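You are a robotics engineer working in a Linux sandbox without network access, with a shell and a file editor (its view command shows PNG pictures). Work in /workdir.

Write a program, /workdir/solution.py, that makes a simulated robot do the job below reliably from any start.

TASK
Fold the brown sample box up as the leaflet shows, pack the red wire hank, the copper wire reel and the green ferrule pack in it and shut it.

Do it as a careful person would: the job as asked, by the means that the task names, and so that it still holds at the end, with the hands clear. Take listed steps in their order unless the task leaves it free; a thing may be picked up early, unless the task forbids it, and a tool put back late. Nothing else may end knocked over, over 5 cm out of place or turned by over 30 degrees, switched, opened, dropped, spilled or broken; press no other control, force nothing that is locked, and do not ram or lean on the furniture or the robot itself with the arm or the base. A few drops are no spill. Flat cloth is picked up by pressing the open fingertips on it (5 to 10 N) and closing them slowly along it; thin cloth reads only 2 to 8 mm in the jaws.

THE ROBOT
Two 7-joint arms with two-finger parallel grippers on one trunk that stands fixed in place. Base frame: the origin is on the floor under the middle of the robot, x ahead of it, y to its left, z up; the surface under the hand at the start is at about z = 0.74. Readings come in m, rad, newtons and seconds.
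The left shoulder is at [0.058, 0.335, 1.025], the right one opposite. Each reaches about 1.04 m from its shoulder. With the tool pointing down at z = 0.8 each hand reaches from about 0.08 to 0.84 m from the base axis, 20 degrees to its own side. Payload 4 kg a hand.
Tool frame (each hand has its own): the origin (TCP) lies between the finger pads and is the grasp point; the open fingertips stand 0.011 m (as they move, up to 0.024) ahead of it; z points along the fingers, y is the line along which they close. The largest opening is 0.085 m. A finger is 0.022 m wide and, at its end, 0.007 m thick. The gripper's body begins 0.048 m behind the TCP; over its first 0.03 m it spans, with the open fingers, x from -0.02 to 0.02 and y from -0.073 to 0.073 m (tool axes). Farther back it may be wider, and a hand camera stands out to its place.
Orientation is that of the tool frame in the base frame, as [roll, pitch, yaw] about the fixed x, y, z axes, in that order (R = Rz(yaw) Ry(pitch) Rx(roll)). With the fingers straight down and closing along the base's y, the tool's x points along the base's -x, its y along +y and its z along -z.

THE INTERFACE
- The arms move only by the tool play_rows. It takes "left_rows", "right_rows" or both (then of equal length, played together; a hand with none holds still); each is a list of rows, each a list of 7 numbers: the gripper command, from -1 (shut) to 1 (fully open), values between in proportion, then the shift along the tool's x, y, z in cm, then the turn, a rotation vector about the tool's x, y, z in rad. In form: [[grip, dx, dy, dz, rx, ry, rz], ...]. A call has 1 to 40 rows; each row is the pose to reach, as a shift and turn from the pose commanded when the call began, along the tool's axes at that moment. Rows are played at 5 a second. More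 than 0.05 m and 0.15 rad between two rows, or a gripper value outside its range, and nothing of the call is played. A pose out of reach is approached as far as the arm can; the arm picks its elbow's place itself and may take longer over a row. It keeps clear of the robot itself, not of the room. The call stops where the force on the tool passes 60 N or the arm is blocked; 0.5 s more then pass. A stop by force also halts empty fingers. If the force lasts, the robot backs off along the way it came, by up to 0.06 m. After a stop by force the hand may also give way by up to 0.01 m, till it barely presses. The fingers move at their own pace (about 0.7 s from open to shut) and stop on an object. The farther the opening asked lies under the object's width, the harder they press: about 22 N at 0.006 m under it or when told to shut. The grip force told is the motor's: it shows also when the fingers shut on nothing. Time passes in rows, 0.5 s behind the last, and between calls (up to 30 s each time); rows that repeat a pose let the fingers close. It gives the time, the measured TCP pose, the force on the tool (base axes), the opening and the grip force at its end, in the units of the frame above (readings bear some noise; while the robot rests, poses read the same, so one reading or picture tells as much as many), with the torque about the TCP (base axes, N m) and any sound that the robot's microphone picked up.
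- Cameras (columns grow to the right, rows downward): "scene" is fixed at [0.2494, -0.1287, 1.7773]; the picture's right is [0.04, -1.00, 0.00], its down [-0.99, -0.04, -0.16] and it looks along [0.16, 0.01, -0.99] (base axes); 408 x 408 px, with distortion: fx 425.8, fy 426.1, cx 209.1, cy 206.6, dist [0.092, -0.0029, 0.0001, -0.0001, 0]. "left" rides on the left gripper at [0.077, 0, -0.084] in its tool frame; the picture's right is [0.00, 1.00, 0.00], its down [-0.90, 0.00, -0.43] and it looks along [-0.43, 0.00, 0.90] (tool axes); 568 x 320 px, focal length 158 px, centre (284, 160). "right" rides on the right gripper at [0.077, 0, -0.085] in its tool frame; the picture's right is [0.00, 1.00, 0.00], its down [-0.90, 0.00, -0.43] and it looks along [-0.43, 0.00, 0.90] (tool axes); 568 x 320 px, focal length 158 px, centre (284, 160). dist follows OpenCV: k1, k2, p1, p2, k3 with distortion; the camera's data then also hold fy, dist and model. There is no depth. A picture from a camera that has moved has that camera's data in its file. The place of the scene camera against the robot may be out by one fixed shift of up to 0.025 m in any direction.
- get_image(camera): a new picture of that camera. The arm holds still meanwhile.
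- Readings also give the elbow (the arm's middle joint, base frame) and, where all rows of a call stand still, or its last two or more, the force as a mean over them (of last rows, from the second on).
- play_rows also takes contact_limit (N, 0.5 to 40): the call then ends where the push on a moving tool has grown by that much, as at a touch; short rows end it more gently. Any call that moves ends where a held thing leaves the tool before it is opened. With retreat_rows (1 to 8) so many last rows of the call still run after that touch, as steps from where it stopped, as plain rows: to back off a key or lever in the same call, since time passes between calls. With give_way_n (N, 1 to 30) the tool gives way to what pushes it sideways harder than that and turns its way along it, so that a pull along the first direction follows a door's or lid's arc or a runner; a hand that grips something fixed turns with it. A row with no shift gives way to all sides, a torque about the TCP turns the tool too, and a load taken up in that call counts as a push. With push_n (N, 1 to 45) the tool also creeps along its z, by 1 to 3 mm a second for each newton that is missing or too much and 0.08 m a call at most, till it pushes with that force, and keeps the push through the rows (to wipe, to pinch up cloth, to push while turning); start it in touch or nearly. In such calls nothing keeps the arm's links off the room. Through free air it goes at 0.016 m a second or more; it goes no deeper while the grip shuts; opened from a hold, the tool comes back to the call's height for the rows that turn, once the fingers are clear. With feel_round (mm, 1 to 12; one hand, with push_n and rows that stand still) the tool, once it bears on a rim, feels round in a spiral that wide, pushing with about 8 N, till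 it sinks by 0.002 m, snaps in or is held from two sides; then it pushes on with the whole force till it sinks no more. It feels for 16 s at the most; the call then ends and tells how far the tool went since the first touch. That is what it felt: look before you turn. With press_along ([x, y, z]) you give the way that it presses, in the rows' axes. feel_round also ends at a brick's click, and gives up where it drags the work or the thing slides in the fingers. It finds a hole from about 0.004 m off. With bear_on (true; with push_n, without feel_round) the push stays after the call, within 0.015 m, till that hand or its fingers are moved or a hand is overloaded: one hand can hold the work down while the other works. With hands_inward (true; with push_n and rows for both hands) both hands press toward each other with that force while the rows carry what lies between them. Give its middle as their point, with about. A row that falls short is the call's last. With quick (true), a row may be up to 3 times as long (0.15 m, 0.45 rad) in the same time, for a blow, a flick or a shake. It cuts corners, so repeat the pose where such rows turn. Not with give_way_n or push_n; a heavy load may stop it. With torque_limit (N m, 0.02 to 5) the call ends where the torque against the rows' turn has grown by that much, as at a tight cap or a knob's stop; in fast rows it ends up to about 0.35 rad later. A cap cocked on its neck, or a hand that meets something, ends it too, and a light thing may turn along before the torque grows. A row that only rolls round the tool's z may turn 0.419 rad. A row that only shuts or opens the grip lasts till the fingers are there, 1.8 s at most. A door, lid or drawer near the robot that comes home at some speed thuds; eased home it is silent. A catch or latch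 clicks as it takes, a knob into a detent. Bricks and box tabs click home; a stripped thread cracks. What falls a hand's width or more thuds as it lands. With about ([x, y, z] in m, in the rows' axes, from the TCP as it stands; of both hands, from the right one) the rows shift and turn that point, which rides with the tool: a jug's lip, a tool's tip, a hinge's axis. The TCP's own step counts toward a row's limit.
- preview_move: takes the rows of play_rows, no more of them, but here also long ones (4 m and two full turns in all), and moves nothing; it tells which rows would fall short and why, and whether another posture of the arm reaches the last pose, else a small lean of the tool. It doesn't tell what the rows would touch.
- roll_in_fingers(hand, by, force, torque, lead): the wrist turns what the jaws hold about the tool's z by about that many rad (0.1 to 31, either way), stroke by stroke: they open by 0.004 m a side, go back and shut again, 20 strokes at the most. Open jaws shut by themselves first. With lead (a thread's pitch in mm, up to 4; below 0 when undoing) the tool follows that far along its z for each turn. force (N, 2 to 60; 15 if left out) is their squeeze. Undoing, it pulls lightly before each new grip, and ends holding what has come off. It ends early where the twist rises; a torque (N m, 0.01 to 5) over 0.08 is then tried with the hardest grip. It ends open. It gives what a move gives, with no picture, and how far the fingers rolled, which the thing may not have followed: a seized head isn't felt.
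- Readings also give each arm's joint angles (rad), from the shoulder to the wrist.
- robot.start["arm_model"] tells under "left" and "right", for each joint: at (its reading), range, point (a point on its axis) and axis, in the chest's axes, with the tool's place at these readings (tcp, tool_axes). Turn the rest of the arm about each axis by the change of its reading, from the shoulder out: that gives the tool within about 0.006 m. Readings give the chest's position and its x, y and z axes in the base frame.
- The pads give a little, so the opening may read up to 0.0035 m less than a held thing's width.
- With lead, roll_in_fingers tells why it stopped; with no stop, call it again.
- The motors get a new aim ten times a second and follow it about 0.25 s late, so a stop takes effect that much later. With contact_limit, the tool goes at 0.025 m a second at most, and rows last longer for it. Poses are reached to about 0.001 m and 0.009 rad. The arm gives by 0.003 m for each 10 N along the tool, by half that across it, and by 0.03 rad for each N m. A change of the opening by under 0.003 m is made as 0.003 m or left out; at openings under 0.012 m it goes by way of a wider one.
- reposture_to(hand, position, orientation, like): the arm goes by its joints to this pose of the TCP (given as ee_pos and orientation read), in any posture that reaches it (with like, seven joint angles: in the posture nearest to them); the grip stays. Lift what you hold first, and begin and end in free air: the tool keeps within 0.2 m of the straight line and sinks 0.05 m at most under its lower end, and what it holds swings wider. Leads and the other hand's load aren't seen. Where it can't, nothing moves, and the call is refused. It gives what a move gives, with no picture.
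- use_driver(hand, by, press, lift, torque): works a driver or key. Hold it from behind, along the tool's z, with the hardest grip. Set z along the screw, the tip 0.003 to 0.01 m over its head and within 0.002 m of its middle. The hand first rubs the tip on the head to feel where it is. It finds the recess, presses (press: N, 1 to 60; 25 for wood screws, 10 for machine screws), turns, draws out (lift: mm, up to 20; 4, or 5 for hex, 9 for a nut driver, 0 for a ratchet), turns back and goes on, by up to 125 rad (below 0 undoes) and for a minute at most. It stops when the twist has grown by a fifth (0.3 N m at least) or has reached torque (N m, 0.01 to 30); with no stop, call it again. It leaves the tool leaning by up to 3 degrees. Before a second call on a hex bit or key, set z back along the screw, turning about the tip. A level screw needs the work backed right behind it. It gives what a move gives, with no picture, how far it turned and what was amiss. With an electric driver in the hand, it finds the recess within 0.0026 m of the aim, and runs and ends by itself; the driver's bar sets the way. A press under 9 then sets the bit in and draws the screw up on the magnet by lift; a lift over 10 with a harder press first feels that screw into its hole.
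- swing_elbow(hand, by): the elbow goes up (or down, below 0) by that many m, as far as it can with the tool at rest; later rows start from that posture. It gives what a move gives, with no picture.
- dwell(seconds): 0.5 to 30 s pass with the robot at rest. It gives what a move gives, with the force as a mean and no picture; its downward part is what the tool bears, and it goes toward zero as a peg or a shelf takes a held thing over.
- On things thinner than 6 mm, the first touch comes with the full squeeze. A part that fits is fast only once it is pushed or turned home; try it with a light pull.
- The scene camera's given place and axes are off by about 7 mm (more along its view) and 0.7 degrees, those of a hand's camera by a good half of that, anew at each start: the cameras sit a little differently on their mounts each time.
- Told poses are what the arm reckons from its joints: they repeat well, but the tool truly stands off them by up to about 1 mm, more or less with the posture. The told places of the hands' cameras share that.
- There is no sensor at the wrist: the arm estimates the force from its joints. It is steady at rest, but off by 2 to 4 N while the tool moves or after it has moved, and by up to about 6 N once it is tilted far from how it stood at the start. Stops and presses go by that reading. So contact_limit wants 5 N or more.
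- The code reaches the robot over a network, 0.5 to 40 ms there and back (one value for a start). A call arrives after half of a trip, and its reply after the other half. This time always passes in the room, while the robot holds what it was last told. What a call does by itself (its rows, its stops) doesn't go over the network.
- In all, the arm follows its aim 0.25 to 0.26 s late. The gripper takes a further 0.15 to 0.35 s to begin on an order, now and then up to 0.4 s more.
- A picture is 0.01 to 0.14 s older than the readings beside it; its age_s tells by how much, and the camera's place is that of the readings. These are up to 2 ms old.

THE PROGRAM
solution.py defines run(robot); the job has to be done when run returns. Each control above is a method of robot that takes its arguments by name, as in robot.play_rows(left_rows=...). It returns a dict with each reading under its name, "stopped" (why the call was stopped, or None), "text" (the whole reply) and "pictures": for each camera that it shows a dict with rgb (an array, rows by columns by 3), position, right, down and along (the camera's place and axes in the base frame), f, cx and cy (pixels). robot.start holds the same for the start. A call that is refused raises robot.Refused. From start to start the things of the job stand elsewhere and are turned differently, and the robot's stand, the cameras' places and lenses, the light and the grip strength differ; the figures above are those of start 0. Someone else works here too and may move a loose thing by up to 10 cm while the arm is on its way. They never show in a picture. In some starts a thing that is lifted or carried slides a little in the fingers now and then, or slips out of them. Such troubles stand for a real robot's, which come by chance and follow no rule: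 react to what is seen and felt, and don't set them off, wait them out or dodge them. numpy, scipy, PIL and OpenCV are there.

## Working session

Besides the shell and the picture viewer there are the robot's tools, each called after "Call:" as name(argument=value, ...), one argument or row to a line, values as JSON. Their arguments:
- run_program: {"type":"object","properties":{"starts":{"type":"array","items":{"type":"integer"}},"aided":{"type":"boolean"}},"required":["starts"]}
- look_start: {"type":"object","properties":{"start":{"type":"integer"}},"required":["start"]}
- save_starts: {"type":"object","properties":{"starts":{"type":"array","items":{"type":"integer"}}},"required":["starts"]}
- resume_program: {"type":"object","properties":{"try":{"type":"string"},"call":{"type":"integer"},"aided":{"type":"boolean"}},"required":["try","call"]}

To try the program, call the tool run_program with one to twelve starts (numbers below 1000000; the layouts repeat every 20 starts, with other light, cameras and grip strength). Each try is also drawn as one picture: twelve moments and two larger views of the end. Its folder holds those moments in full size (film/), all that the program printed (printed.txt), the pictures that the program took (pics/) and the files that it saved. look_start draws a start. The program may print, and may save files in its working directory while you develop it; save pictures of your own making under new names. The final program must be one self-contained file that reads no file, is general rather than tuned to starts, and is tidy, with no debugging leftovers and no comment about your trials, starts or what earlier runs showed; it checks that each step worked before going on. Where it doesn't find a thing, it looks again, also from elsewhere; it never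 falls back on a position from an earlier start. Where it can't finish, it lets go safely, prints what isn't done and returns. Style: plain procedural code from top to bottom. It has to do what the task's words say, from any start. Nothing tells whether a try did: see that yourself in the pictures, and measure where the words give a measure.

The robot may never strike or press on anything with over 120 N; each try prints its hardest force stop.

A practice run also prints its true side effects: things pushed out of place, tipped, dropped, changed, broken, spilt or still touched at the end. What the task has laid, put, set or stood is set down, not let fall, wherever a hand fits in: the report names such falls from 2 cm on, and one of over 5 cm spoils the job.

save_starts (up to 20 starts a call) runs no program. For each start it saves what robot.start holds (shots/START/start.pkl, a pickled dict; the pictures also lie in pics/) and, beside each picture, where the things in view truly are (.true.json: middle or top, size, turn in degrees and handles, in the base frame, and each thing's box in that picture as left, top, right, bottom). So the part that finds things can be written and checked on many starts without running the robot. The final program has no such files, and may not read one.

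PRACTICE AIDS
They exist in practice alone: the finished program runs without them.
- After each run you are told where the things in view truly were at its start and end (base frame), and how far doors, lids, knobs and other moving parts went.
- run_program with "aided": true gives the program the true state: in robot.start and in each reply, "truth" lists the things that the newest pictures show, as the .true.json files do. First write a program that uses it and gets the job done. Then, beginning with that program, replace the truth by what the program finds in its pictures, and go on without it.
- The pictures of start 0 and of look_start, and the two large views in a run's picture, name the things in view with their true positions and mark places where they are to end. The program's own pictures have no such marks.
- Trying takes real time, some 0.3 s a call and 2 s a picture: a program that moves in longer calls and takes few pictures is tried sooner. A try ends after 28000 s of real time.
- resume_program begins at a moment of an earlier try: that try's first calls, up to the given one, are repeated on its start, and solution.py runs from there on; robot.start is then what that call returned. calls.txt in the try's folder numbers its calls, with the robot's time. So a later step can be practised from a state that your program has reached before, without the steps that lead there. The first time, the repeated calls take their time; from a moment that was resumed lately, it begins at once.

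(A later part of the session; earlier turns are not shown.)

Call:
run_program(
  starts=[72,73,74,75,76,77,78,79],
  aided=true,
)

```text
start 72: the program ran to its end; ended at 2200 s after 1085 calls; force stops 0; side effects: pb reel was dropped, not set down; copper wire reel was let fall 7 cm into its place; picture: runs/059_start72/film.png
truly, at the start (base frame, m): brown sample box middle [0.476, -0.235, 0.741], turned -157.0 degrees; red wire hank middle [0.7, 0.108, 0.749], turned 35.0 degrees; brown sample box inside top [0.477, -0.236, 0.743], turned -157.0 degrees; copper wire reel middle [0.603, -0.029, 0.75], turned -113.0 degrees; green ferrule pack middle [0.488, 0.129, 0.75], turned 180.0 degrees; brown sample box left front ear middle [0.532, -0.089, 0.741], turned to -0.0 degrees (shut 90.0, open 0.0); brown sample box inner wall middle [0.409, -0.076, 0.741], turned to -0.0 degrees (shut 90.0, open 0.0); brown sample box back wall middle [0.521, -0.339, 0.741], turned to -0.0 degrees (shut 90.0, open 0.0); brown sample box right side middle [0.377, -0.277, 0.741], turned to -0.0 degrees (shut 90.0, open 0.0); brown sample box right back ear middle [0.421, -0.381, 0.741], turned to 0.0 degrees (shut 90.0, open 0.0); brown sample box wall top middle [0.42, -0.103, 0.741], turned to -0.0 degrees (shut 90.0, open 0.0); brown sample box left side middle [0.576, -0.192, 0.741], turned to -0.0 degrees (shut 90.0, open 0.0); brown sample box left back ear middle [0.62, -0.296, 0.741], turned to 0.0 degrees (shut 90.0, open 0.0); brown sample box front wall middle [0.432, -0.131, 0.741], turned to -0.0 degrees (shut 90.0, open 0.0); brown sample box right front ear middle [0.333, -0.174, 0.741], turned to -0.0 degrees (shut 90.0, open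 0.0); brown sample box lid middle [0.563, -0.438, 0.741], turned to 0.0 degrees (shut 90.0, open 0.0)
truly, at the end (base frame, m): brown sample box wall top middle [0.467, 0.014, 0.795], turned to 88.8 degrees (shut 90.0, open 0.0); brown sample box lid middle [0.466, -0.076, 0.794], turned to 90.8 degrees (shut 90.0, open 0.0); brown sample box lid flap middle [0.467, 0.006, 0.772], turned to 89.2 degrees (shut 90.0, open 0.0); brown sample box front wall middle [0.467, 0.017, 0.768], turned to 89.5 degrees (shut 90.0, open 0.0); brown sample box inner wall middle [0.467, 0.01, 0.768], turned to 90.4 degrees (shut 90.0, open 0.0); brown sample box back wall middle [0.465, -0.157, 0.768], turned to 89.2 degrees (shut 90.0, open 0.0); brown sample box right side middle [0.385, -0.069, 0.768], turned to 89.4 degrees (shut 90.0, open 0.0); brown sample box left side middle [0.548, -0.071, 0.768], turned to 89.2 degrees (shut 90.0, open 0.0); leaflet middle [0.795, -0.22, 0.873], turned -87.0 degrees
truly, parts that move: brown sample box left front ear turns from 90 (shut) to 0 (open) degrees: -0 at the start, -64.7 to 161.7 on the way, 89.6 at the end; brown sample box inner wall turns from 90 (shut) to 0 (open) degrees: -0 at the start, -0 to 108.2 on the way, 90.4 at the end; brown sample box back wall turns from 90 (shut) to 0 (open) degrees: -0 at the start, -0.1 to 90.5 on the way, 89.2 at the end; brown sample box right side turns from 90 (shut) to 0 (open) degrees: -0 at the start, -0 to 153.2 on the way, 89.4 at the end; brown sample box right back ear turns from 90 (shut) to 0 (open) degrees: 0 at the start, -52.9 to 157.8 on the way, 90 at the end; brown sample box wall top turns from 90 (shut) to 0 (open) degrees: -0 at the start, -0.3 to 95.9 on the way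, 88.8 at the end; brown sample box left side turns from 90 (shut) to 0 (open) degrees: -0 at the start, -0 to 156.8 on the way, 89.2 at the end; brown sample box left back ear turns from 90 (shut) to 0 (open) degrees: 0 at the start, -64.6 to 156.3 on the way, 89.6 at the end

start 73: the program ran to its end; ended at 2305 s after 1151 calls; force stops 0; side effects: pb ferrules was dropped, not set down; green ferrule pack was let fall 7 cm into its place; picture: runs/059_start73/film.png
truly, at the start (base frame, m): brown sample box middle [0.379, -0.164, 0.741], turned 175.0 degrees; red wire hank middle [0.638, 0.117, 0.749], turned 32.0 degrees; brown sample box inside top [0.379, -0.166, 0.743], turned 175.0 degrees; copper wire reel middle [0.512, 0.056, 0.75], turned 87.0 degrees; green ferrule pack middle [0.472, 0.15, 0.75], turned 172.0 degrees; brown sample box left side middle [0.487, -0.174, 0.741], turned to -0.0 degrees (shut 90.0, open 0.0); brown sample box left back ear middle [0.477, -0.286, 0.741], turned to 0.0 degrees (shut 90.0, open 0.0); brown sample box left front ear middle [0.497, -0.062, 0.741], turned to -0.0 degrees (shut 90.0, open 0.0); brown sample box back wall middle [0.37, -0.277, 0.741], turned to -0.0 degrees (shut 90.0, open 0.0); brown sample box left lid wing middle [0.457, -0.397, 0.741], turned to 0.0 degrees (shut 90.0, open 0.0); brown sample box front wall middle [0.389, -0.051, 0.741], turned to -0.0 degrees (shut 90.0, open 0.0); leaflet middle [0.767, -0.302, 0.873], turned -78.0 degrees; brown sample box inner wall middle [0.395, 0.008, 0.741], turned to -0.0 degrees (shut 90.0, open 0.0); brown sample box wall top middle [0.392, -0.022, 0.741], turned to -0.0 degrees (shut 90.0, open 0.0); brown sample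 box lid middle [0.36, -0.385, 0.741], turned to 0.0 degrees (shut 90.0, open 0.0); brown sample box right side middle [0.272, -0.155, 0.741], turned to -0.0 degrees (shut 90.0, open 0.0)
truly, at the end (base frame, m): brown sample box wall top middle [0.426, 0.01, 0.795], turned to 89.9 degrees (shut 90.0, open 0.0); brown sample box lid middle [0.421, -0.081, 0.794], turned to 92.4 degrees (shut 90.0, open 0.0); brown sample box lid flap middle [0.425, 0.002, 0.772], turned to 87.3 degrees (shut 90.0, open 0.0); brown sample box front wall middle [0.426, 0.013, 0.768], turned to 89.5 degrees (shut 90.0, open 0.0); brown sample box inner wall middle [0.426, 0.006, 0.768], turned to 89.3 degrees (shut 90.0, open 0.0); brown sample box back wall middle [0.417, -0.161, 0.768], turned to 87.7 degrees (shut 90.0, open 0.0); brown sample box right lid wing middle [0.346, -0.074, 0.774], turned to 93.5 degrees (shut 90.0, open 0.0); brown sample box left side middle [0.503, -0.077, 0.768], turned to 89.3 degrees (shut 90.0, open 0.0); brown sample box right side middle [0.34, -0.07, 0.768], turned to 89.6 degrees (shut 90.0, open 0.0); leaflet middle [0.767, -0.302, 0.873], turned -78.0 degrees
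truly, parts that move: brown sample box left side turns from 90 (shut) to 0 (open) degrees: -0 at the start, -0 to 148 on the way, 89.3 at the end; brown sample box left back ear turns from 90 (shut) to 0 (open) degrees: 0 at the start, -32.3 to 157 on the way, 89.9 at the end; brown sample box left front ear turns from 90 (shut) to 0 (open) degrees: -0 at the start, -32.4 to 158.1 on the way, 89.6 at the end; brown sample box back wall turns from 90 (shut) to 0 (open) degrees: -0 at the start, -0.2 to 90.5 on the way, 87.7 at the end; brown sample box left lid wing turns from 90 (shut) to 0 (open) degrees: 0 at the start, 0 to 159.6 on the way, 94.4 at the end; brown sample box front wall turns from 90 (shut) to 0 (open) degrees: -0 at the start, -0.1 to 90.8 on the way, 89.5 at the end; brown sample box inner wall turns from 90 (shut) to 0 (open) degrees: -0 at the start, -0 to 105.5 on the way, 89.3 at the end; brown sample box wall top turns from 90 (shut) to 0 (open) degrees: -0 at the start, -0 to 97.1 on the way, 89.9 at the end

start 74: the program ran to its end; ended at 2299 s after 1169 calls; force stops 0; side effects: pb reel was dropped, not set down; copper wire reel was let fall 7 cm into its place; picture: runs/059_start74/film.png
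truly, at the start (base frame, m): brown sample box middle [0.335, -0.176, 0.741], turned -167.0 degrees; red wire hank middle [0.447, 0.138, 0.749], turned -151.0 degrees; brown sample box inside top [0.335, -0.178, 0.743], turned -167.0 degrees; copper wire reel middle [0.295, 0.139, 0.75], turned -45.0 degrees; green ferrule pack middle [0.566, 0.162, 0.75], turned -160.0 degrees; brown sample box left back ear middle [0.466, -0.261, 0.741], turned to 0.0 degrees (shut 90.0, open 0.0); leaflet middle [0.71, -0.23, 0.873], turned -88.0 degrees; brown sample box left side middle [0.44, -0.151, 0.741], turned to -0.0 degrees (shut 90.0, open 0.0); brown sample box left lid wing middle [0.482, -0.372, 0.741], turned to 0.0 degrees (shut 90.0, open 0.0); brown sample box back wall middle [0.361, -0.286, 0.741], turned to -0.0 degrees (shut 90.0, open 0.0); brown sample box lid middle [0.386, -0.391, 0.741], turned to 0.0 degrees (shut 90.0, open 0.0); brown sample box left front ear middle [0.414, -0.042, 0.741], turned to -0.0 degrees (shut 90.0, open 0.0); brown sample box right back ear middle [0.256, -0.31, 0.741], turned to 0.0 degrees (shut 90.0, open 0.0); brown sample box lid flap middle [0.409, -0.492, 0.741], turned to 0.0 degrees (shut 90.0, open 0.0); brown sample box right lid wing middle [0.292, -0.417, 0.741], turned to 0.0 degrees (shut 90.0, open 0.0); brown sample box front wall middle [0.309, -0.066, 0.741], turned to -0.0 degrees (shut 90.0, open 0.0)
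truly, at the end (base frame, m): brown sample box wall top middle [0.414, 0.032, 0.795], turned to 89.4 degrees (shut 90.0, open 0.0); brown sample box lid middle [0.409, -0.058, 0.794], turned to 92.4 degrees (shut 90.0, open 0.0); brown sample box lid flap middle [0.413, 0.024, 0.772], turned to 87.3 degrees (shut 90.0, open 0.0); brown sample box front wall middle [0.414, 0.035, 0.768], turned to 89.5 degrees (shut 90.0, open 0.0); brown sample box inner wall middle [0.413, 0.028, 0.768], turned to 89.8 degrees (shut 90.0, open 0.0); brown sample box back wall middle [0.405, -0.139, 0.768], turned to 87.7 degrees (shut 90.0, open 0.0); brown sample box left side middle [0.491, -0.055, 0.768], turned to 89.3 degrees (shut 90.0, open 0.0); brown sample box right side middle [0.328, -0.047, 0.768], turned to 90.0 degrees (shut 90.0, open 0.0); leaflet middle [0.71, -0.23, 0.873], turned -88.0 degrees
truly, parts that move: brown sample box left back ear turns from 90 (shut) to 0 (open) degrees: 0 at the start, -63.2 to 157.7 on the way, 89.9 at the end; brown sample box left side turns from 90 (shut) to 0 (open) degrees: -0 at the start, -0 to 156.4 on the way, 89.3 at the end; brown sample box left lid wing turns from 90 (shut) to 0 (open) degrees: 0 at the start, 0 to 158.7 on the way, 93.9 at the end; brown sample box back wall turns from 90 (shut) to 0 (open) degrees: -0 at the start, -0.1 to 90.5 on the way, 87.7 at the end; brown sample box lid turns from 90 (shut) to 0 (open) degrees: 0 at the start, -1.7 to 92.4 on the way, 92.4 at the end; brown sample box left front ear turns from 90 (shut) to 0 (open) degrees: -0 at the start, -63.2 to 157.4 on the way, 89.6 at the end; brown sample box right back ear turns from 90 (shut) to 0 (open) degrees: 0 at the start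, -62.3 to 154.8 on the way, 89.9 at the end; brown sample box lid flap turns from 90 (shut) to 0 (open) degrees: 0 at the start, 0 to 111.4 on the way, 87.3 at the end

start 75: the program ran to its end; ended at 2295 s after 1165 calls; force stops 0; side effects: pb reel was dropped, not set down; pb ferrules was dropped, not set down; copper wire reel was let fall 7 cm into its place; green ferrule pack was let fall 6 cm into its place; picture: runs/059_start75/film.png
truly, at the start (base frame, m): brown sample box middle [0.534, -0.135, 0.741], turned -176.0 degrees; red wire hank middle [0.573, 0.141, 0.749], turned 60.0 degrees; brown sample box inside top [0.534, -0.137, 0.743], turned -176.0 degrees; copper wire reel middle [0.464, 0.143, 0.75], turned -70.0 degrees; green ferrule pack middle [0.355, 0.048, 0.75], turned -111.0 degrees; brown sample box back wall middle [0.542, -0.248, 0.741], turned to -0.0 degrees (shut 90.0, open 0.0); brown sample box right back ear middle [0.434, -0.255, 0.741], turned to 0.0 degrees (shut 90.0, open 0.0); brown sample box right side middle [0.426, -0.142, 0.741], turned to -0.0 degrees (shut 90.0, open 0.0); brown sample box lid middle [0.549, -0.356, 0.741], turned to 0.0 degrees (shut 90.0, open 0.0); brown sample box right lid wing middle [0.451, -0.366, 0.741], turned to 0.0 degrees (shut 90.0, open 0.0); brown sample box left back ear middle [0.649, -0.241, 0.741], turned to 0.0 degrees (shut 90.0, open 0.0); brown sample box left side middle [0.642, -0.128, 0.741], turned to -0.0 degrees (shut 90.0, open 0.0); brown sample box left lid wing middle [0.646, -0.353, 0.741], turned to 0.0 degrees (shut 90.0, open 0.0); brown sample box front wall middle [0.527, -0.022, 0.741], turned to -0.0 degrees (shut 90.0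, open 0.0); brown sample box right front ear middle [0.419, -0.03, 0.741], turned to -0.0 degrees (shut 90.0, open 0.0); brown sample box inner wall middle [0.523, 0.037, 0.741], turned to -0.0 degrees (shut 90.0, open 0.0)
truly, at the end (base frame, m): brown sample box middle [0.424, -0.07, 0.741], turned -180.0 degrees; brown sample box wall top middle [0.424, 0.014, 0.795], turned to 88.1 degrees (shut 90.0, open 0.0); brown sample box lid middle [0.424, -0.077, 0.794], turned to 92.4 degrees (shut 90.0, open 0.0); brown sample box lid flap middle [0.424, 0.006, 0.772], turned to 87.4 degrees (shut 90.0, open 0.0); brown sample box inner wall middle [0.424, 0.01, 0.769], turned to 91.1 degrees (shut 90.0, open 0.0); brown sample box front wall middle [0.424, 0.017, 0.768], turned to 89.5 degrees (shut 90.0, open 0.0); brown sample box back wall middle [0.425, -0.157, 0.768], turned to 87.6 degrees (shut 90.0, open 0.0); brown sample box left side middle [0.506, -0.069, 0.768], turned to 90.2 degrees (shut 90.0, open 0.0); brown sample box right side middle [0.343, -0.07, 0.768], turned to 89.9 degrees (shut 90.0, open 0.0)
truly, parts that move: brown sample box back wall turns from 90 (shut) to 0 (open) degrees: -0 at the start, -0.1 to 90.5 on the way, 87.6 at the end; brown sample box right back ear turns from 90 (shut) to 0 (open) degrees: 0 at the start, -64.8 to 158.9 on the way, 89.8 at the end; brown sample box right side turns from 90 (shut) to 0 (open) degrees: -0 at the start, -0 to 156.8 on the way, 89.9 at the end; brown sample box lid turns from 90 (shut) to 0 (open) degrees: 0 at the start, -1.7 to 92.4 on the way, 92.4 at the end; brown sample box right lid wing turns from 90 (shut) to 0 (open) degrees: 0 at the start, 0 to 157.8 on the way, 93.3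 at the end; brown sample box left back ear turns from 90 (shut) to 0 (open) degrees: 0 at the start, -68.2 to 156.2 on the way, 89.7 at the end; brown sample box left side turns from 90 (shut) to 0 (open) degrees: -0 at the start, -0 to 157.8 on the way, 90.2 at the end; brown sample box left lid wing turns from 90 (shut) to 0 (open) degrees: 0 at the start, 0 to 158.2 on the way, 93.6 at the end

start 76: the program ran to its end; ended at 1587 s after 833 calls; force stops 0; side effects: copper wire reel was let fall 5 cm into its place; picture: runs/059_start76/film.png
truly, at the start (base frame, m): brown sample box middle [0.52, -0.211, 0.741], turned 146.0 degrees; red wire hank middle [0.605, 0.284, 0.749], turned -169.0 degrees; brown sample box inside top [0.519, -0.212, 0.743], turned 146.0 degrees; copper wire reel middle [0.476, 0.005, 0.75], turned -67.0 degrees; green ferrule pack middle [0.675, 0.029, 0.75], turned 133.0 degrees; brown sample box right front ear middle [0.494, -0.057, 0.741], turned to -0.0 degrees (shut 90.0, open 0.0); brown sample box inner wall middle [0.617, -0.068, 0.741], turned to -0.0 degrees (shut 90.0, open 0.0); brown sample box right back ear middle [0.368, -0.243, 0.741], turned to 0.0 degrees (shut 90.0, open 0.0); brown sample box right side middle [0.431, -0.15, 0.741], turned to -0.0 degrees (shut 90.0, open 0.0); brown sample box wall top middle [0.601, -0.093, 0.741], turned to -0.0 degrees (shut 90.0, open 0.0); brown sample box back wall middle [0.456, -0.305, 0.741], turned to -0.0 degrees (shut 90.0, open 0.0); brown sample box front wall middle [0.584, -0.117, 0.741], turned to -0.0 degrees (shut 90.0, open 0.0); brown sample box right lid wing middle [0.313, -0.342, 0.741], turned to 0.0 degrees (shut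 90.0, open 0.0); brown sample box lid middle [0.396, -0.394, 0.741], turned to -0.0 degrees (shut 90.0, open 0.0); brown sample box left back ear middle [0.546, -0.365, 0.741], turned to 0.0 degrees (shut 90.0, open 0.0); brown sample box left side middle [0.61, -0.272, 0.741], turned to -0.0 degrees (shut 90.0, open 0.0)
truly, at the end (base frame, m): brown sample box middle [0.526, -0.065, 0.741], turned 178.0 degrees; red wire hank middle [0.524, -0.111, 0.752], turned 179.0 degrees; brown sample box inside top [0.526, -0.067, 0.743], turned 178.0 degrees; copper wire reel middle [0.49, -0.046, 0.753], turned 119.0 degrees; green ferrule pack middle [0.743, 0.081, 0.75], turned 142.0 degrees; brown sample box wall top middle [0.529, 0.018, 0.795], turned to 88.5 degrees (shut 90.0, open 0.0); brown sample box right side middle [0.445, -0.062, 0.768], turned to 89.7 degrees (shut 90.0, open 0.0); brown sample box lid flap middle [0.517, -0.339, 0.868], turned to 66.8 degrees (shut 90.0, open 0.0); brown sample box right back ear middle [0.471, -0.145, 0.768], turned to 92.4 degrees (shut 90.0, open 0.0); brown sample box inner wall middle [0.529, 0.015, 0.769], turned to 90.7 degrees (shut 90.0, open 0.0); brown sample box front wall middle [0.529, 0.022, 0.768], turned to 89.5 degrees (shut 90.0, open 0.0); brown sample box right lid wing middle [0.444, -0.26, 0.827], turned to 94.2 degrees (shut 90.0, open 0.0); brown sample box left lid wing middle [0.595, -0.265, 0.827], turned to 94.9 degrees (shut 90.0, open 0.0); brown sample box lid middle [0.52, -0.269, 0.807], turned to -1.5 degrees (shut 90.0, open 0.0); brown sample box left side middle [0.608, -0.068, 0.768], turned to 89.7 degrees (shut 90.0, open 0.0); brown sample box left back ear middle [0.576, -0.148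, 0.768], turned to 93.4 degrees (shut 90.0, open 0.0)
truly, parts that move: brown sample box right front ear turns from 90 (shut) to 0 (open) degrees: -0 at the start, -52.3 to 159 on the way, 89.6 at the end; brown sample box inner wall turns from 90 (shut) to 0 (open) degrees: -0 at the start, -0 to 108.6 on the way, 90.7 at the end; brown sample box right back ear turns from 90 (shut) to 0 (open) degrees: 0 at the start, -52.3 to 158.1 on the way, 92.4 at the end; brown sample box right side turns from 90 (shut) to 0 (open) degrees: -0 at the start, -0 to 153.1 on the way, 89.7 at the end; brown sample box wall top turns from 90 (shut) to 0 (open) degrees: -0 at the start, -0 to 97.1 on the way, 88.5 at the end; brown sample box back wall turns from 90 (shut) to 0 (open) degrees: -0 at the start, -0.1 to 85.3 on the way, 30 at the end; brown sample box front wall turns from 90 (shut) to 0 (open) degrees: -0 at the start, -0.2 to 91 on the way, 89.5 at the end; brown sample box right lid wing turns from 90 (shut) to 0 (open) degrees: 0 at the start, 0 to 158.9 on the way, 94.2 at the end

start 77: the program ran to its end; ended at 2005 s after 1004 calls; force stops 0; side effects: pb ferrules was dropped, not set down; green ferrule pack was let fall 6 cm into its place; picture: runs/059_start77/film.png
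truly, at the start (base frame, m): brown sample box middle [0.463, -0.113, 0.741], turned -165.0 degrees; red wire hank middle [0.452, 0.247, 0.749], turned 119.0 degrees; brown sample box inside top [0.464, -0.115, 0.743], turned -165.0 degrees; copper wire reel middle [0.623, 0.251, 0.75], turned 8.0 degrees; green ferrule pack middle [0.53, 0.116, 0.75], turned 109.0 degrees; brown sample box back wall middle [0.493, -0.222, 0.741], turned to -0.0 degrees (shut 90.0, open 0.0); brown sample box left back ear middle [0.597, -0.193, 0.741], turned to 0.0 degrees (shut 90.0, open 0.0); brown sample box left side middle [0.568, -0.085, 0.741], turned to -0.0 degrees (shut 90.0, open 0.0); brown sample box right back ear middle [0.389, -0.25, 0.741], turned to 0.0 degrees (shut 90.0, open 0.0); brown sample box right side middle [0.359, -0.142, 0.741], turned to -0.0 degrees (shut 90.0, open 0.0); brown sample box lid middle [0.522, -0.327, 0.741], turned to 0.0 degrees (shut 90.0, open 0.0); brown sample box left lid wing middle [0.617, -0.304, 0.741], turned to 0.0 degrees (shut 90.0, open 0.0); brown sample box front wall middle [0.434, -0.004, 0.741], turned to -0.0 degrees (shut 90.0, open 0.0); brown sample box left front ear middle [0.538, 0.024, 0.741], turned to -0.0 degrees (shut 90.0, open 0.0); leaflet middle [0.795, -0.251, 0.873], turned -108.0 degrees; brown sample box wall top middle [0.426, 0.025, 0.741], turned to -0.0 degrees (shut 90.0, open 0.0)
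truly, at the end (base frame, m): brown sample box wall top middle [0.462, 0.019, 0.795], turned to 89.1 degrees (shut 90.0, open 0.0); brown sample box lid middle [0.466, -0.071, 0.794], turned to 92.4 degrees (shut 90.0, open 0.0); brown sample box lid flap middle [0.463, 0.011, 0.772], turned to 87.3 degrees (shut 90.0, open 0.0); brown sample box front wall middle [0.462, 0.023, 0.768], turned to 89.5 degrees (shut 90.0, open 0.0); brown sample box inner wall middle [0.463, 0.016, 0.768], turned to 90.1 degrees (shut 90.0, open 0.0); brown sample box right lid wing middle [0.39, -0.071, 0.774], turned to 94.2 degrees (shut 90.0, open 0.0); brown sample box back wall middle [0.469, -0.152, 0.768], turned to 87.6 degrees (shut 90.0, open 0.0); brown sample box right side middle [0.385, -0.067, 0.768], turned to 91.4 degrees (shut 90.0, open 0.0); brown sample box left side middle [0.547, -0.061, 0.768], turned to 89.5 degrees (shut 90.0, open 0.0); leaflet middle [0.795, -0.251, 0.873], turned -108.0 degrees
truly, parts that move: brown sample box back wall turns from 90 (shut) to 0 (open) degrees: -0 at the start, -0.1 to 90.5 on the way, 87.6 at the end; brown sample box left back ear turns from 90 (shut) to 0 (open) degrees: 0 at the start, -60 to 154.8 on the way, 89.5 at the end; brown sample box left side turns from 90 (shut) to 0 (open) degrees: -0 at the start, -0 to 155.5 on the way, 89.5 at the end; brown sample box right back ear turns from 90 (shut) to 0 (open) degrees: 0 at the start, -61.3 to 156.1 on the way, 89.8 at the end; brown sample box right side turns from 90 (shut) to 0 (open) degrees: -0 at the start, -0 to 155.7 on the way, 91.4 at the end; brown sample box lid turns from 90 (shut) to 0 (open) degrees: 0 at the start, -1.3 to 92.4 on the way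, 92.4 at the end; brown sample box left lid wing turns from 90 (shut) to 0 (open) degrees: 0 at the start, 0 to 160 on the way, 94.7 at the end; brown sample box front wall turns from 90 (shut) to 0 (open) degrees: -0 at the start, -0.1 to 90.9 on the way, 89.5 at the end

start 78: the program ran to its end; ended at 2239 s after 1119 calls; force stops 0; side effects: none; picture: runs/059_start78/film.png
truly, at the start (base frame, m): brown sample box middle [0.48, -0.25, 0.741], turned -155.0 degrees; red wire hank middle [0.476, 0.14, 0.749], turned 152.0 degrees; brown sample box inside top [0.48, -0.252, 0.743], turned -155.0 degrees; copper wire reel middle [0.639, 0.137, 0.75], turned -161.0 degrees; green ferrule pack middle [0.403, 0.019, 0.75], turned 44.0 degrees; brown sample box right side middle [0.382, -0.296, 0.741], turned to -0.0 degrees (shut 90.0, open 0.0); brown sample box back wall middle [0.527, -0.353, 0.741], turned to -0.0 degrees (shut 90.0, open 0.0); brown sample box right back ear middle [0.429, -0.398, 0.741], turned to 0.0 degrees (shut 90.0, open 0.0); brown sample box front wall middle [0.432, -0.147, 0.741], turned to -0.0 degrees (shut 90.0, open 0.0); brown sample box left side middle [0.578, -0.205, 0.741], turned to -0.0 degrees (shut 90.0, open 0.0); brown sample box right front ear middle [0.334, -0.193, 0.741], turned to -0.0 degrees (shut 90.0, open 0.0); brown sample box left back ear middle [0.625, -0.307, 0.741], turned to 0.0 degrees (shut 90.0, open 0.0); brown sample box wall top middle [0.42, -0.12, 0.741], turned to -0.0 degrees (shut 90.0, open 0.0); brown sample box lid middle [0.573, -0.451, 0.741], turned to 0.0 degrees (shut 90.0, open 0.0); brown sample box left front ear middle [0.531, -0.103, 0.741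], turned to -0.0 degrees (shut 90.0, open 0.0); brown sample box inner wall middle [0.407, -0.093, 0.741], turned to -0.0 degrees (shut 90.0, open 0.0)
truly, at the end (base frame, m): brown sample box wall top middle [0.482, 0.013, 0.795], turned to 90.1 degrees (shut 90.0, open 0.0); brown sample box lid middle [0.484, -0.076, 0.794], turned to 90.8 degrees (shut 90.0, open 0.0); brown sample box lid flap middle [0.482, 0.006, 0.772], turned to 89.2 degrees (shut 90.0, open 0.0); brown sample box front wall middle [0.482, 0.016, 0.768], turned to 89.5 degrees (shut 90.0, open 0.0); brown sample box inner wall middle [0.482, 0.009, 0.768], turned to 89.1 degrees (shut 90.0, open 0.0); brown sample box back wall middle [0.486, -0.157, 0.768], turned to 89.3 degrees (shut 90.0, open 0.0); brown sample box right lid wing middle [0.408, -0.074, 0.774], turned to 94.9 degrees (shut 90.0, open 0.0); brown sample box left side middle [0.565, -0.069, 0.768], turned to 89.2 degrees (shut 90.0, open 0.0); brown sample box right side middle [0.402, -0.072, 0.768], turned to 89.8 degrees (shut 90.0, open 0.0); leaflet middle [0.853, -0.333, 0.873], turned -88.0 degrees
truly, parts that move: brown sample box right side turns from 90 (shut) to 0 (open) degrees: -0 at the start, -0 to 156.5 on the way, 89.8 at the end; brown sample box back wall turns from 90 (shut) to 0 (open) degrees: -0 at the start, -0.1 to 90.5 on the way, 89.3 at the end; brown sample box right back ear turns from 90 (shut) to 0 (open) degrees: 0 at the start, -64.1 to 160.7 on the way, 92.4 at the end; brown sample box front wall turns from 90 (shut) to 0 (open) degrees: -0 at the start, -0.1 to 91.1 on the way, 89.5 at the end; brown sample box left side turns from 90 (shut) to 0 (open) degrees: -0 at the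 start, -0 to 152.7 on the way, 89.2 at the end; brown sample box right front ear turns from 90 (shut) to 0 (open) degrees: -0 at the start, -64.2 to 155.1 on the way, 89.6 at the end; brown sample box left back ear turns from 90 (shut) to 0 (open) degrees: 0 at the start, -50.6 to 154.6 on the way, 89.6 at the end; brown sample box wall top turns from 90 (shut) to 0 (open) degrees: -0 at the start, -0.3 to 97.1 on the way, 90.1 at the end

start 79: the program ran to its end; ended at 1932 s after 963 calls; force stops 0; side effects: none; picture: runs/059_start79/film.png
truly, at the start (base frame, m): brown sample box middle [0.445, -0.031, 0.741], turned -171.0 degrees; red wire hank middle [0.537, 0.301, 0.749], turned 172.0 degrees; brown sample box inside top [0.445, -0.032, 0.743], turned -171.0 degrees; copper wire reel middle [0.572, 0.396, 0.75], turned 82.0 degrees; green ferrule pack middle [0.39, 0.302, 0.75], turned -33.0 degrees; brown sample box right side middle [0.338, -0.047, 0.741], turned to -0.0 degrees (shut 90.0, open 0.0); brown sample box right front ear middle [0.321, 0.064, 0.741], turned to -0.0 degrees (shut 90.0, open 0.0); brown sample box front wall middle [0.428, 0.081, 0.741], turned to -0.0 degrees (shut 90.0, open 0.0); brown sample box wall top middle [0.423, 0.111, 0.741], turned to -0.0 degrees (shut 90.0, open 0.0); brown sample box inner wall middle [0.419, 0.14, 0.741], turned to -0.0 degrees (shut 90.0, open 0.0); brown sample box right back ear middle [0.355, -0.158, 0.741], turned to 0.0 degrees (shut 90.0, open 0.0); brown sample box left side middle [0.552, -0.014, 0.741], turned to -0.0 degrees (shut 90.0, open 0.0); brown sample box back wall middle [0.462, -0.143, 0.741], turned to -0.0 degrees (shut 90.0, open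 0.0); brown sample box left front ear middle [0.534, 0.097, 0.741], turned to -0.0 degrees (shut 90.0, open 0.0); brown sample box left back ear middle [0.568, -0.126, 0.741], turned to 0.0 degrees (shut 90.0, open 0.0); brown sample box right lid wing middle [0.382, -0.267, 0.741], turned to 0.0 degrees (shut 90.0, open 0.0)
truly, at the end (base frame, m): brown sample box middle [0.434, -0.057, 0.741], turned -178.0 degrees; brown sample box wall top middle [0.431, 0.026, 0.794], turned to 91.0 degrees (shut 90.0, open 0.0); brown sample box lid middle [0.434, -0.065, 0.794], turned to 92.4 degrees (shut 90.0, open 0.0); brown sample box lid flap middle [0.431, 0.018, 0.772], turned to 87.3 degrees (shut 90.0, open 0.0); brown sample box front wall middle [0.431, 0.029, 0.768], turned to 89.5 degrees (shut 90.0, open 0.0); brown sample box inner wall middle [0.431, 0.022, 0.768], turned to 88.2 degrees (shut 90.0, open 0.0); brown sample box back wall middle [0.437, -0.145, 0.768], turned to 87.6 degrees (shut 90.0, open 0.0); brown sample box right lid wing middle [0.358, -0.064, 0.774], turned to 93.7 degrees (shut 90.0, open 0.0); brown sample box right side middle [0.352, -0.06, 0.768], turned to 89.8 degrees (shut 90.0, open 0.0); brown sample box left side middle [0.516, -0.055, 0.768], turned to 89.4 degrees (shut 90.0, open 0.0); leaflet middle [0.765, -0.147, 0.873], turned -102.0 degrees
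truly, parts that move: brown sample box right side turns from 90 (shut) to 0 (open) degrees: -0 at the start, -0 to 156.5 on the way, 89.8 at the end; brown sample box right front ear turns from 90 (shut) to 0 (open) degrees: -0 at the start, -64.1 to 157 on the way, 89.6 at the end; brown sample box front wall turns from 90 (shut) to 0 (open) degrees: -0 at the start, -0.1 to 90.9 on the way, 89.5 at the end; brown sample box wall top turns from 90 (shut) to 0 (open) degrees: -0 at the start, -0 to 97 on the way, 91 at the end; brown sample box inner wall turns from 90 (shut) to 0 (open) degrees: -0 at the start, -0 to 108.7 on the way, 88.2 at the end; brown sample box right back ear turns from 90 (shut) to 0 (open) degrees: 0 at the start, -64 to 155.9 on the way, 89.5 at the end; brown sample box left side turns from 90 (shut) to 0 (open) degrees: -0 at the start, -0 to 152.4 on the way, 89.4 at the end; brown sample box back wall turns from 90 (shut) to 0 (open) degrees: -0 at the start, -0.1 to 90.5 on the way, 87.6 at the end
```

```bash
cd /workdir && sed -i "s/if l.startswith('upset'): l=l\[:9\]/if l.startswith('upset'): continue\n        if l.startswith('dragged'): l=re.sub(r'[(),]','',l).replace('dragged','dr')\n        if 'held thing left' in l: l=l[:4]+'slip'/" dl && ./dl 059 10
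```

```text
## 059_start72
DROP 356 lim 97 red [-116 -3 9] yaw 65 tilt 0 | dr red [-116 -2] to [-146 -0] [-146 -1 9] 65 | carried red | 
DROP 418 lim 55 cop [5 -51 13] yaw 60 tilt 0 | carried cop | 449 slip | carried gre | CYCLE done 480 | carried red | dr cop [36 -18] to [40 -8] [38 -4 13] -22 | carried cop | carried gre | 
DROP 557 lim 54 red [14 -36 22] yaw -12 tilt 90 | lay top 42 f2 | dr red [15 -37] to [22 -3] [20 1 23] 172 | laid red [21 2 23] yaw -12 tilt 90 | lay top 42 f3 | laid red [-204 -142 9] yaw -0 tilt 0 | 613 slip | carried red | 
DROP 665 lim 71 cop [51 -17 13] yaw -71 tilt 180 | dr cop [50 -17] to [10 -15] [7 -14  13] 111 | carried cop | 
DROP 732 lim 60 gre [-35 -24 13] yaw -19 tilt 180 | dr gre [-34 -25] to [-41 -18] [-43 -15 13] 162 | carried gre | CYCLE done 777 | 786 slip | lay top 41 f2 | dr red [26 -38] to [30 -3] [30 -1 32] 157 | laid red [31 -2 32] yaw -24 tilt 0 | lay top 41 f3 | 
DROP 903 lim 72 red [93 -197 9] yaw -89 tilt 0 | dr red [31 -43] to [21 -4] [93  -196 9] 92 | carried red | 
DROP 969 lim 56 cop [-103 -205 10] yaw 82 tilt 180 | carried cop | 
DROP 1012 lim 90 gre [-37 -136 10] yaw 18 tilt 0 | dr gre [-36 -136] to [-50 -151] [-50 -150 10] -163 | carried gre | CYCLE done 105 | ===== shut_box call 1050 t None | 1085 The box is folded, packed and shut.
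## 059_start73
DROP 371 on cop red [-154 -86 9] yaw 66 tilt 0 | dr red [-154 -86] to [-139 -112] [-141 -109 9] 67 | carried red | 
DROP 433 lim 72 cop [-59 -43 29] yaw 90 tilt 90 | lay top 54 f2 | dr cop [-59 -43] to [-24 -43] [-27 -44 13] 80 | laid cop [-27 -45 13] yaw 81 tilt 180 | dr cop [-28 -45] to [-8 -44] [-6 -44  13] 80 | carried cop | 
DROP 524 lim 96 gre [-43 -144 10] yaw -7 tilt 180 | dr gre [-43 -144] to [-48 -152] [-47 -150 10] 172 | carried gre | CYCLE done 562 | carried red | dr cop [35 -20] to [42 -12] [43 -8 13] 169 | carried cop | carried gre | 
DROP 639 lim 53 red [8 -39 22] yaw -15 tilt 90 | lay top 41 f2 | dr red [7 -40] to [17 -6] [18 -0 22] 164 | laid red [19 -1 22] yaw -15 tilt 90 | lay top 41 f3 | laid red [-187 -46 9] yaw -0 tilt 0 | carried red | 
DROP 726 on red cop [-2 54 31] yaw 84 tilt 180 | lay top 40 f2 | 737 something is in the way of the fingers | lay top 40 f3 | laid cop [-155 21 10] yaw 79 tilt 180 | carried cop | 
DROP 810 lim 46 gre [-17 -46 23] yaw -14 tilt 160 | lay top 33 f2 | dr gre [-17 -48] to [-10 -14] [-13 -27 13] 136 | laid gre [-13 -27 13] yaw -42 tilt 180 | dr gre [-12 -27] to [-27 -14] [-28 -12 13] 135 | carried gre | CYCLE done 879 | carried red | carried cop | 
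DROP 942 on cop red [57 -179 9] yaw 76 tilt 0 | dr red [57 -179] to [76 -143] [76 -142 9] 72 | carried red | 
DROP 1004 lim 82 cop [41 -9 13] yaw 41 tilt 0 | dr cop [40 -9] to [10 -10] [7 -8 13] 39 | carried cop | 
DROP 1071 lim 45 gre [-27 -45 13] yaw -3 tilt 180 | dr gre [-27 -46] to [-43 -21] [-44  -20 13] 174 | carried gre | CYCLE done 111 | ===== shut_box call 1116 t None | 1151 The box is folded, packed and shut.
## 059_start74
DROP 370 lim 49 red [-9 -49 12] yaw 8 tilt 0 | dr red [-8 -48] to [-8 -18] [-8 -15 12] -172 | carried red | 
DROP 436 lim 62 cop [38 -39 13] yaw 45 tilt 180 | dr cop [39 -38] to [9 -38] [5 -38 13] 44 | carried cop | 
DROP 503 on red gre [-11 38 31] yaw 15 tilt 0 | 503 the red wire hank is not to be seen lying in the box | lay top 41 f2 | 518 something is in the way of the fingers | 528 the red wire hank is not to be seen lying in the box | lay top 41 f3 | laid gre [-164 -88 10] yaw 0 tilt 0 | carried gre | CYCLE done 574 | 
DROP 651 lim 96 red [-78 -119 9] yaw 1 tilt 0 | dr red [-78 -116] to [-108 -118] [-104 -118 9] -180 | carried red | 
DROP 710 lim 66 cop [47 -34 13] yaw -41 tilt 0 | dr cop [47 -31] to [7 -33] [4 -35 13] -43 | carried cop | 
DROP 777 lim 96 gre [-80 -108 20] yaw -0 tilt 90 | lay top 40 f2 | dr gre [-79 -106] to [-79 -141] [-80 -144 20] 177 | laid gre [-80 -145 20] yaw -0 tilt 90 | lay top 40 f3 | laid gre [-78 -193 10] yaw 0 tilt 180 | carried gre | CYCLE done 836 | carried red | 
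DROP 898 lim 68 red [39 -48 38] yaw -36 tilt 42 | lay top 62 f2 | dr red [42 -50] to [63 -22] [39 -48 37] 142 | laid red [39 -48 37] yaw -35 tilt 42 | lay top 62 f3 | 932 the red wire hank is not in the fingers | dr red [34 -40] to [24 -12] [22 -10 12] 146 | carried red | 
DROP 1008 lim 46 cop [28 -46 13] yaw -46 tilt 0 | dr cop [28 -43] to [8 -45] [3 -46 13] -49 | carried cop | 
DROP 1075 lim 98 gre [-89 -107 20] yaw -5 tilt 90 | lay top 40 f2 | dr gre [-88 -106] to [-91 -141] [-93. -145. 20] 172 | laid gre [-93 -145 20] yaw -5 tilt 90 | lay top 40 f3 | laid gre [-104 -186 10] yaw -1 tilt 0 | carried gre | CYCLE done 113 | ===== shut_box call 1134 t None
## 059_start75
DROP 419 lim 98 red [-125 -58 19] yaw -45 tilt 90 | lay top 38 f2 | dr red [-124 -57] to [-148 -82] [-152 -85 19] 136 | laid red [-152 -85 19] yaw -46 tilt 90 | lay top 39 f3 | 447 slip | lay top 39 f4 | dr red [-155 -98] to [-171 -129] [-174  -131 19] 156 | laid red [-174 -132 19] yaw -26 tilt 90 | 
DROP 537 lim 90 cop [14 -175 10] yaw 66 tilt 180 | carried cop | 
DROP 579 lim 66 gre [-8 -47 23] yaw -9 tilt 90 | lay top 43 f2 | dr gre [-8 -47] to [-3 -12] [-8 -40 23] -14 | laid gre [-8 -41 23] yaw -16 tilt 145 | dr gre [-6 -39] to [-40 -18] [-40 -17 13] -23 | carried gre | CYCLE done 648 | carried red | carried cop | 
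DROP 711 on gre red [-170 -201 9] yaw 85 tilt 0 | carried red | 
DROP 755 lim 54 cop [26 -50 13] yaw -23 tilt 180 | dr cop [27 -48] to [7 -48] [2 -47 13] -21 | carried cop | 
DROP 822 lim 77 gre [-29 -53 23] yaw -10 tilt 90 | lay top 43 f2 | dr gre [-27 -53] to [-21 -18] [-23 -28 13] -10 | laid gre [-23 -28 13] yaw -11 tilt 0 | dr gre [-22 -28] to [-39 -18] [-44 -16  13] -11 | carried gre | CYCLE done 891 | carried red | carried cop | 
DROP 953 lim 51 red [8 -199 9] yaw -89 tilt 0 | dr red [10 -50] to [31 -16] [8 -198 9] 91 | carried red | 
DROP 1019 lim 88 cop [-22 -170 10] yaw 39 tilt 0 | carried cop | 
DROP 1061 lim 55 gre [-13 -51 23] yaw -17 tilt 20 | dr gre [-13 -50] to [-20 -21] [-18 -31 13] -32 | dr gre [-17 -30] to [-31 -16] [-33 -15 13] -32 | carried gre | CYCLE done 113 | ===== shut_box call 1130 t None | 1165 The box is folded, packed and shut.
## 059_start76
DROP 435 lim 71 red [-24 -52 22] yaw 11 tilt 90 | lay top 42 f10 | dr red [-24 -52] to [-30 -18] [-26 -27 23] -160 | laid red [-27 -27 23] yaw 22 tilt 90 | lay top 42 f11 | laid red [-23 -196 9] yaw 1 tilt 0 | carried red | 
DROP 522 lim 60 cop [49 -51 29] yaw 0 tilt 90 | lay top 54 f2 | dr cop [49 -51] to [48 -16] [50 -17 13] 63 | laid cop [50 -18 13] yaw 64 tilt 180 | dr cop [49 -18] to [9 -18] [6 -17 13] 62 | carried cop | 597 the left hand cannot reach | 612 the left hand cannot reach | 627 the left hand cannot reach | 832 Not done: packing, and the steps after it.
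## 059_start77
DROP 387 lim 73 cop [0 -39 13] yaw -8 tilt 180 | carried cop | 
DROP 430 lim 46 gre [-45 -38 13] yaw -6 tilt 0 | dr gre [-45 -39] to [-23 -18] [-21 -15 13] 176 | carried gre | CYCLE done 475 | carried red | carried cop | carried gre | 
DROP 537 lim 62 red [88 -200 9] yaw 89 tilt 0 | dr red [30 -45] to [31 -15] [88 -199 9] 92 | 572 slip | carried red | 
DROP 624 lim 98 cop [18 -185 10] yaw 17 tilt 0 | carried cop | 
DROP 666 lim 65 gre [-32 -28 13] yaw -26 tilt 180 | dr gre [-32 -28] to [-31 -18] [-32 -15  13] 157 | carried gre | CYCLE done 711 | carried red | carried cop | carried gre | 766 slip | 
DROP 775 on gre red [-8 -205 29] yaw 90 tilt 0 | lay top 38 f2 | dr red [-9 -206] to [-44 -206] [-48 -198 9] 92 | laid red [-49 -199 9] yaw 90 tilt 0 | dr red [-49 -199] to [-51 -249] [-51 -251 9] 92 | carried red | 
DROP 855 lim 71 cop [-10 -51 29] yaw -5 tilt 90 | lay top 54 f2 | dr cop [-11 -51] to [-7 -17] [-7 -19 13] 114 | laid cop [-7 -19 13] yaw -68 tilt 180 | carried cop | 
DROP 924 lim 56 gre [-27 -52 13] yaw -16 tilt 180 | dr gre [-27 -53] to [-45 -17] [-46  -15 13] 166 | carried gre | CYCLE done 969 | ===== shut_box call 969 t None | 1004 The box is folded, packed and shut.
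## 059_start78
DROP 410 lim 89 red [-16 -113 9] yaw 11 tilt 0 | dr red [-17 -113] to [-29 -151] [-28 -153 9] -167 | carried red | 456 slip | 
DROP 490 lim 77 cop [-19 -62 29] yaw 0 tilt 90 | lay top 54 f3 | laid cop [-18 -183 10] yaw -79 tilt 0 | carried cop | 547 slip | 
DROP 555 lim 86 gre [-50 -81 66] yaw 9 tilt 0 | lay top 75 f2 | dr gre [-50 -82] to [-44 -116] [-45  -134 10] -3 | laid gre [-45 -135 10] yaw -5 tilt 180 | dr gre [-44 -134] to [-55 -151] [-54 -152 10] -3 | carried gre | CYCLE done 612 | carried red | dr cop [36 -18] to [42 -9] [45. -6. 13] -76 | 
DROP 713 lim 63 red [29 -43 12] yaw -21 tilt 0 | dr red [28 -44] to [29 -14] [30 -12 12] 164 | carried red | 
DROP 779 lim 77 cop [23 -57 29] yaw -0 tilt 90 | lay top 54 f2 | dr cop [23 -56] to [22 -21] [19 -24  13] 172 | laid cop [20 -24 13] yaw -9 tilt 180 | carried cop | 834 slip | carried gre | CYCLE done 868 | carried red | 
DROP 930 lim 55 red [8 -199 9] yaw 90 tilt 0 | dr red [24 -45] to [24 -15] [8 -199 9] 91 | carried red | 
DROP 996 lim 65 cop [-106 -200 10] yaw -6 tilt 180 | carried cop | 
DROP 1039 lim 53 gre [-7 -53 29] yaw -9 tilt 142 | dr gre [-10 -52] to [-29 -17] [-26  -18 13] -19 | carried gre | CYCLE done 108 | ===== shut_box call 1084 t None | 1119 The box is folded, packed and shut.
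## 059_start79
DROP 336 lim 87 red [-64 -167 9] yaw 85 tilt 180 | carried red | 372 slip | 
DROP 380 lim 86 cop [6 -18 13] yaw -74 tilt 180 | carried cop | 
DROP 423 lim 95 gre [-27 -133 10] yaw -0 tilt 180 | dr gre [-26 -130] to [-48 -151] [-49 -154  10] 2 | carried gre | CYCLE done 461 | carried red | carried cop | carried gre | 
DROP 523 lim 79 red [-99 -200 9] yaw -89 tilt 180 | lay top 74 f2 | dr red [-50 -76] to [-25 -51] [-98 -200 9] 93 | laid red [-99 -200 9] yaw -89 tilt 180 | dr red [-16 -46] to [-7 -17] [-98 -200 9] 93 | carried red | 
DROP 608 lim 93 cop [81 -202 10] yaw 51 tilt 180 | carried cop | 
DROP 650 lim 97 gre [-40 -140 10] yaw 16 tilt 0 | dr gre [-40 -138] to [-51 -155] [-52  -157 10] 18 | carried gre | CYCLE done 688 | carried red | carried cop | carried gre | 
DROP 750 lim 85 red [29 -47 22] yaw 2 tilt 90 | lay top 41 f2 | dr red [29 -45] to [28 -10] [28 -15 12] -176 | laid red [29 -15 12] yaw 2 tilt 0 | carried red | 
DROP 816 lim 70 cop [52 -22 13] yaw 31 tilt 180 | dr cop [52 -20] to [12 -19] [8 -19 13] 33 | carried cop | 
DROP 883 lim 70 gre [-34 -30 13] yaw -21 tilt 180 | dr gre [-32 -29] to [-35 -19] [-37 -18 13] -19 | carried gre | CYCLE done 928 | ===== shut_box call 928 t None | 963 The box is folded, packed and shut.
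```

```bash
cd /workdir && for d in runs/05[1289]_*; do grep -h "held thing left" $d/verbose.txt | grep -v PRINT | grep "go:\|carry\|move_holding" | sed 's/  */ /g;s/\[ /[/g;s/F\[[^]]*\]//;s/(left hand).*//' | cut -d' ' -f1,4- | sed "s|^|${d:5} |" | cut -c1-100; done; grep -v "^close\|^  close" runs/059_start76/log.txt | sed 's/  */ /g' | head -14 | cut -c1-170
```

```text
051_start33 37 l [-111. -233. 34.8]  w41.2 stopped in row 4 
052_start42 301 l [102.3 -316.9 36.5]  w27.9 stopped in row 4 
052_start42 367 l [-150.1 -270. 34. ]  w32.0 stopped in row 6 
052_start44 357 l [-172.1 -132.9 52.6]  w27.1 stopped in row 7 
052_start44 376 l [-131.3 -93.7 73. ]  w22.8 stopped in row 10 
052_start45 376 l [-101.7 -100.9 72.9]  w0.0 stopped in row 14 
052_start46 362 l [-112.7 -15.9 73.9]  w41.2 stopped in row 13 
052_start46 381 l [-31.8 -16.7 73.7]  w39.3 stopped in row 15 
052_start53 23 l [-233. -305.7 36.2]  w24.8 stopped in row 1 
058_start62 363 l [-88. -253.8 76.2]  w22.4 stopped in row 6 
058_start63 502 l [41.2 -172.9 76.2]  w21.9 stopped in row 9 
058_start63 551 l [7.1 -187.2 34.5]  w36.7 stopped in row 21 
058_start65 543 l [-2.4 44.9 51.6]  w28.0 stopped in row 5 
059_start72 449 l [-29.9 -214.2 34.8]  w27.6 stopped in row 8 
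059_start72 613 l [-203.7 -143. 35.2]  w20.8 stopped in row 4 
059_start72 786 l [35.9 -48.2 74. ]  w27.9 stopped in row 9 
059_start75 447 l [-151.4 -85.3 95.4]  w0.0 stopped in row 7 
059_start77 332 l [-120.9 -243.2 76.1]  w0.0 stopped in row 9 
059_start77 572 l [32. -13.5 54.1]  w0.0 stopped in row 6 
059_start77 763 l [2.7 -206.4 38.4]  w0.0 stopped in row 4 
059_start78 38 l [-307.2 -286.3 36.1]  w41.2 stopped in row 1 
059_start78 456 l [-172.7 -224.4 34.1]  w18.3 stopped in row 4 
059_start78 676 l [84.9 -201. 36.1]  w28.1 stopped in row 4 
059_start78 834 l [-84. -158.7 70.5]  w0.0 stopped in row 6 
===== get_bearings call 0 t 0.0
survey(11s) n=15 q=[0.9, 0.97] box [ 519.6 -212.4 145.6] err [ 0.4 -0.1 -0.1] 
===== fold_sides call 15 t None
 carried cop (412, 216) (array([ 0., -1., 10.]), -67.0)
look(1s) n=30 q=[0.95, 0.95] box [ 519.7 -212.1 145.5] err [ 0.5 0.3 -0.2] 
PRINT 36 Trying again: the green ferrule pack is not in the fingers
look(1s) n=44 q=[0.96, 0.95] box [ 518.7 -211.3 145.6] err [-0.5 1. -0.1] greerr[-67. -51.]
 TEXT 50 touch_top:851 left hand out of reach, approached as far as the arm can: row 15 (row 15: joint 4 at its end (1 is at the shou
PRINT 50 Trying again: the left hand cannot reach
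 TEXT 52 back_off:379 left hand out of reach, approached as far as the arm can: row 3 (row 3: joint 4 at its end (1 is at the should
look(1s) n=57 q=[0.93, 0.94] box [ 519.7 -211.8 145.6] err [ 0.5 0.5 -0.1] 
 TEXT 61 touch_top:851 left hand out of reach, approached as far as the arm can: row 15 (row 15: joint 4 at its end (1 is at the shou
PRINT 61 Trying again: the left hand cannot reach
 TEXT 63 back_off:379 left hand out of reach, approached as far as the arm can: row 3 (row 3: joint 4 at its end (1 is at the should
```

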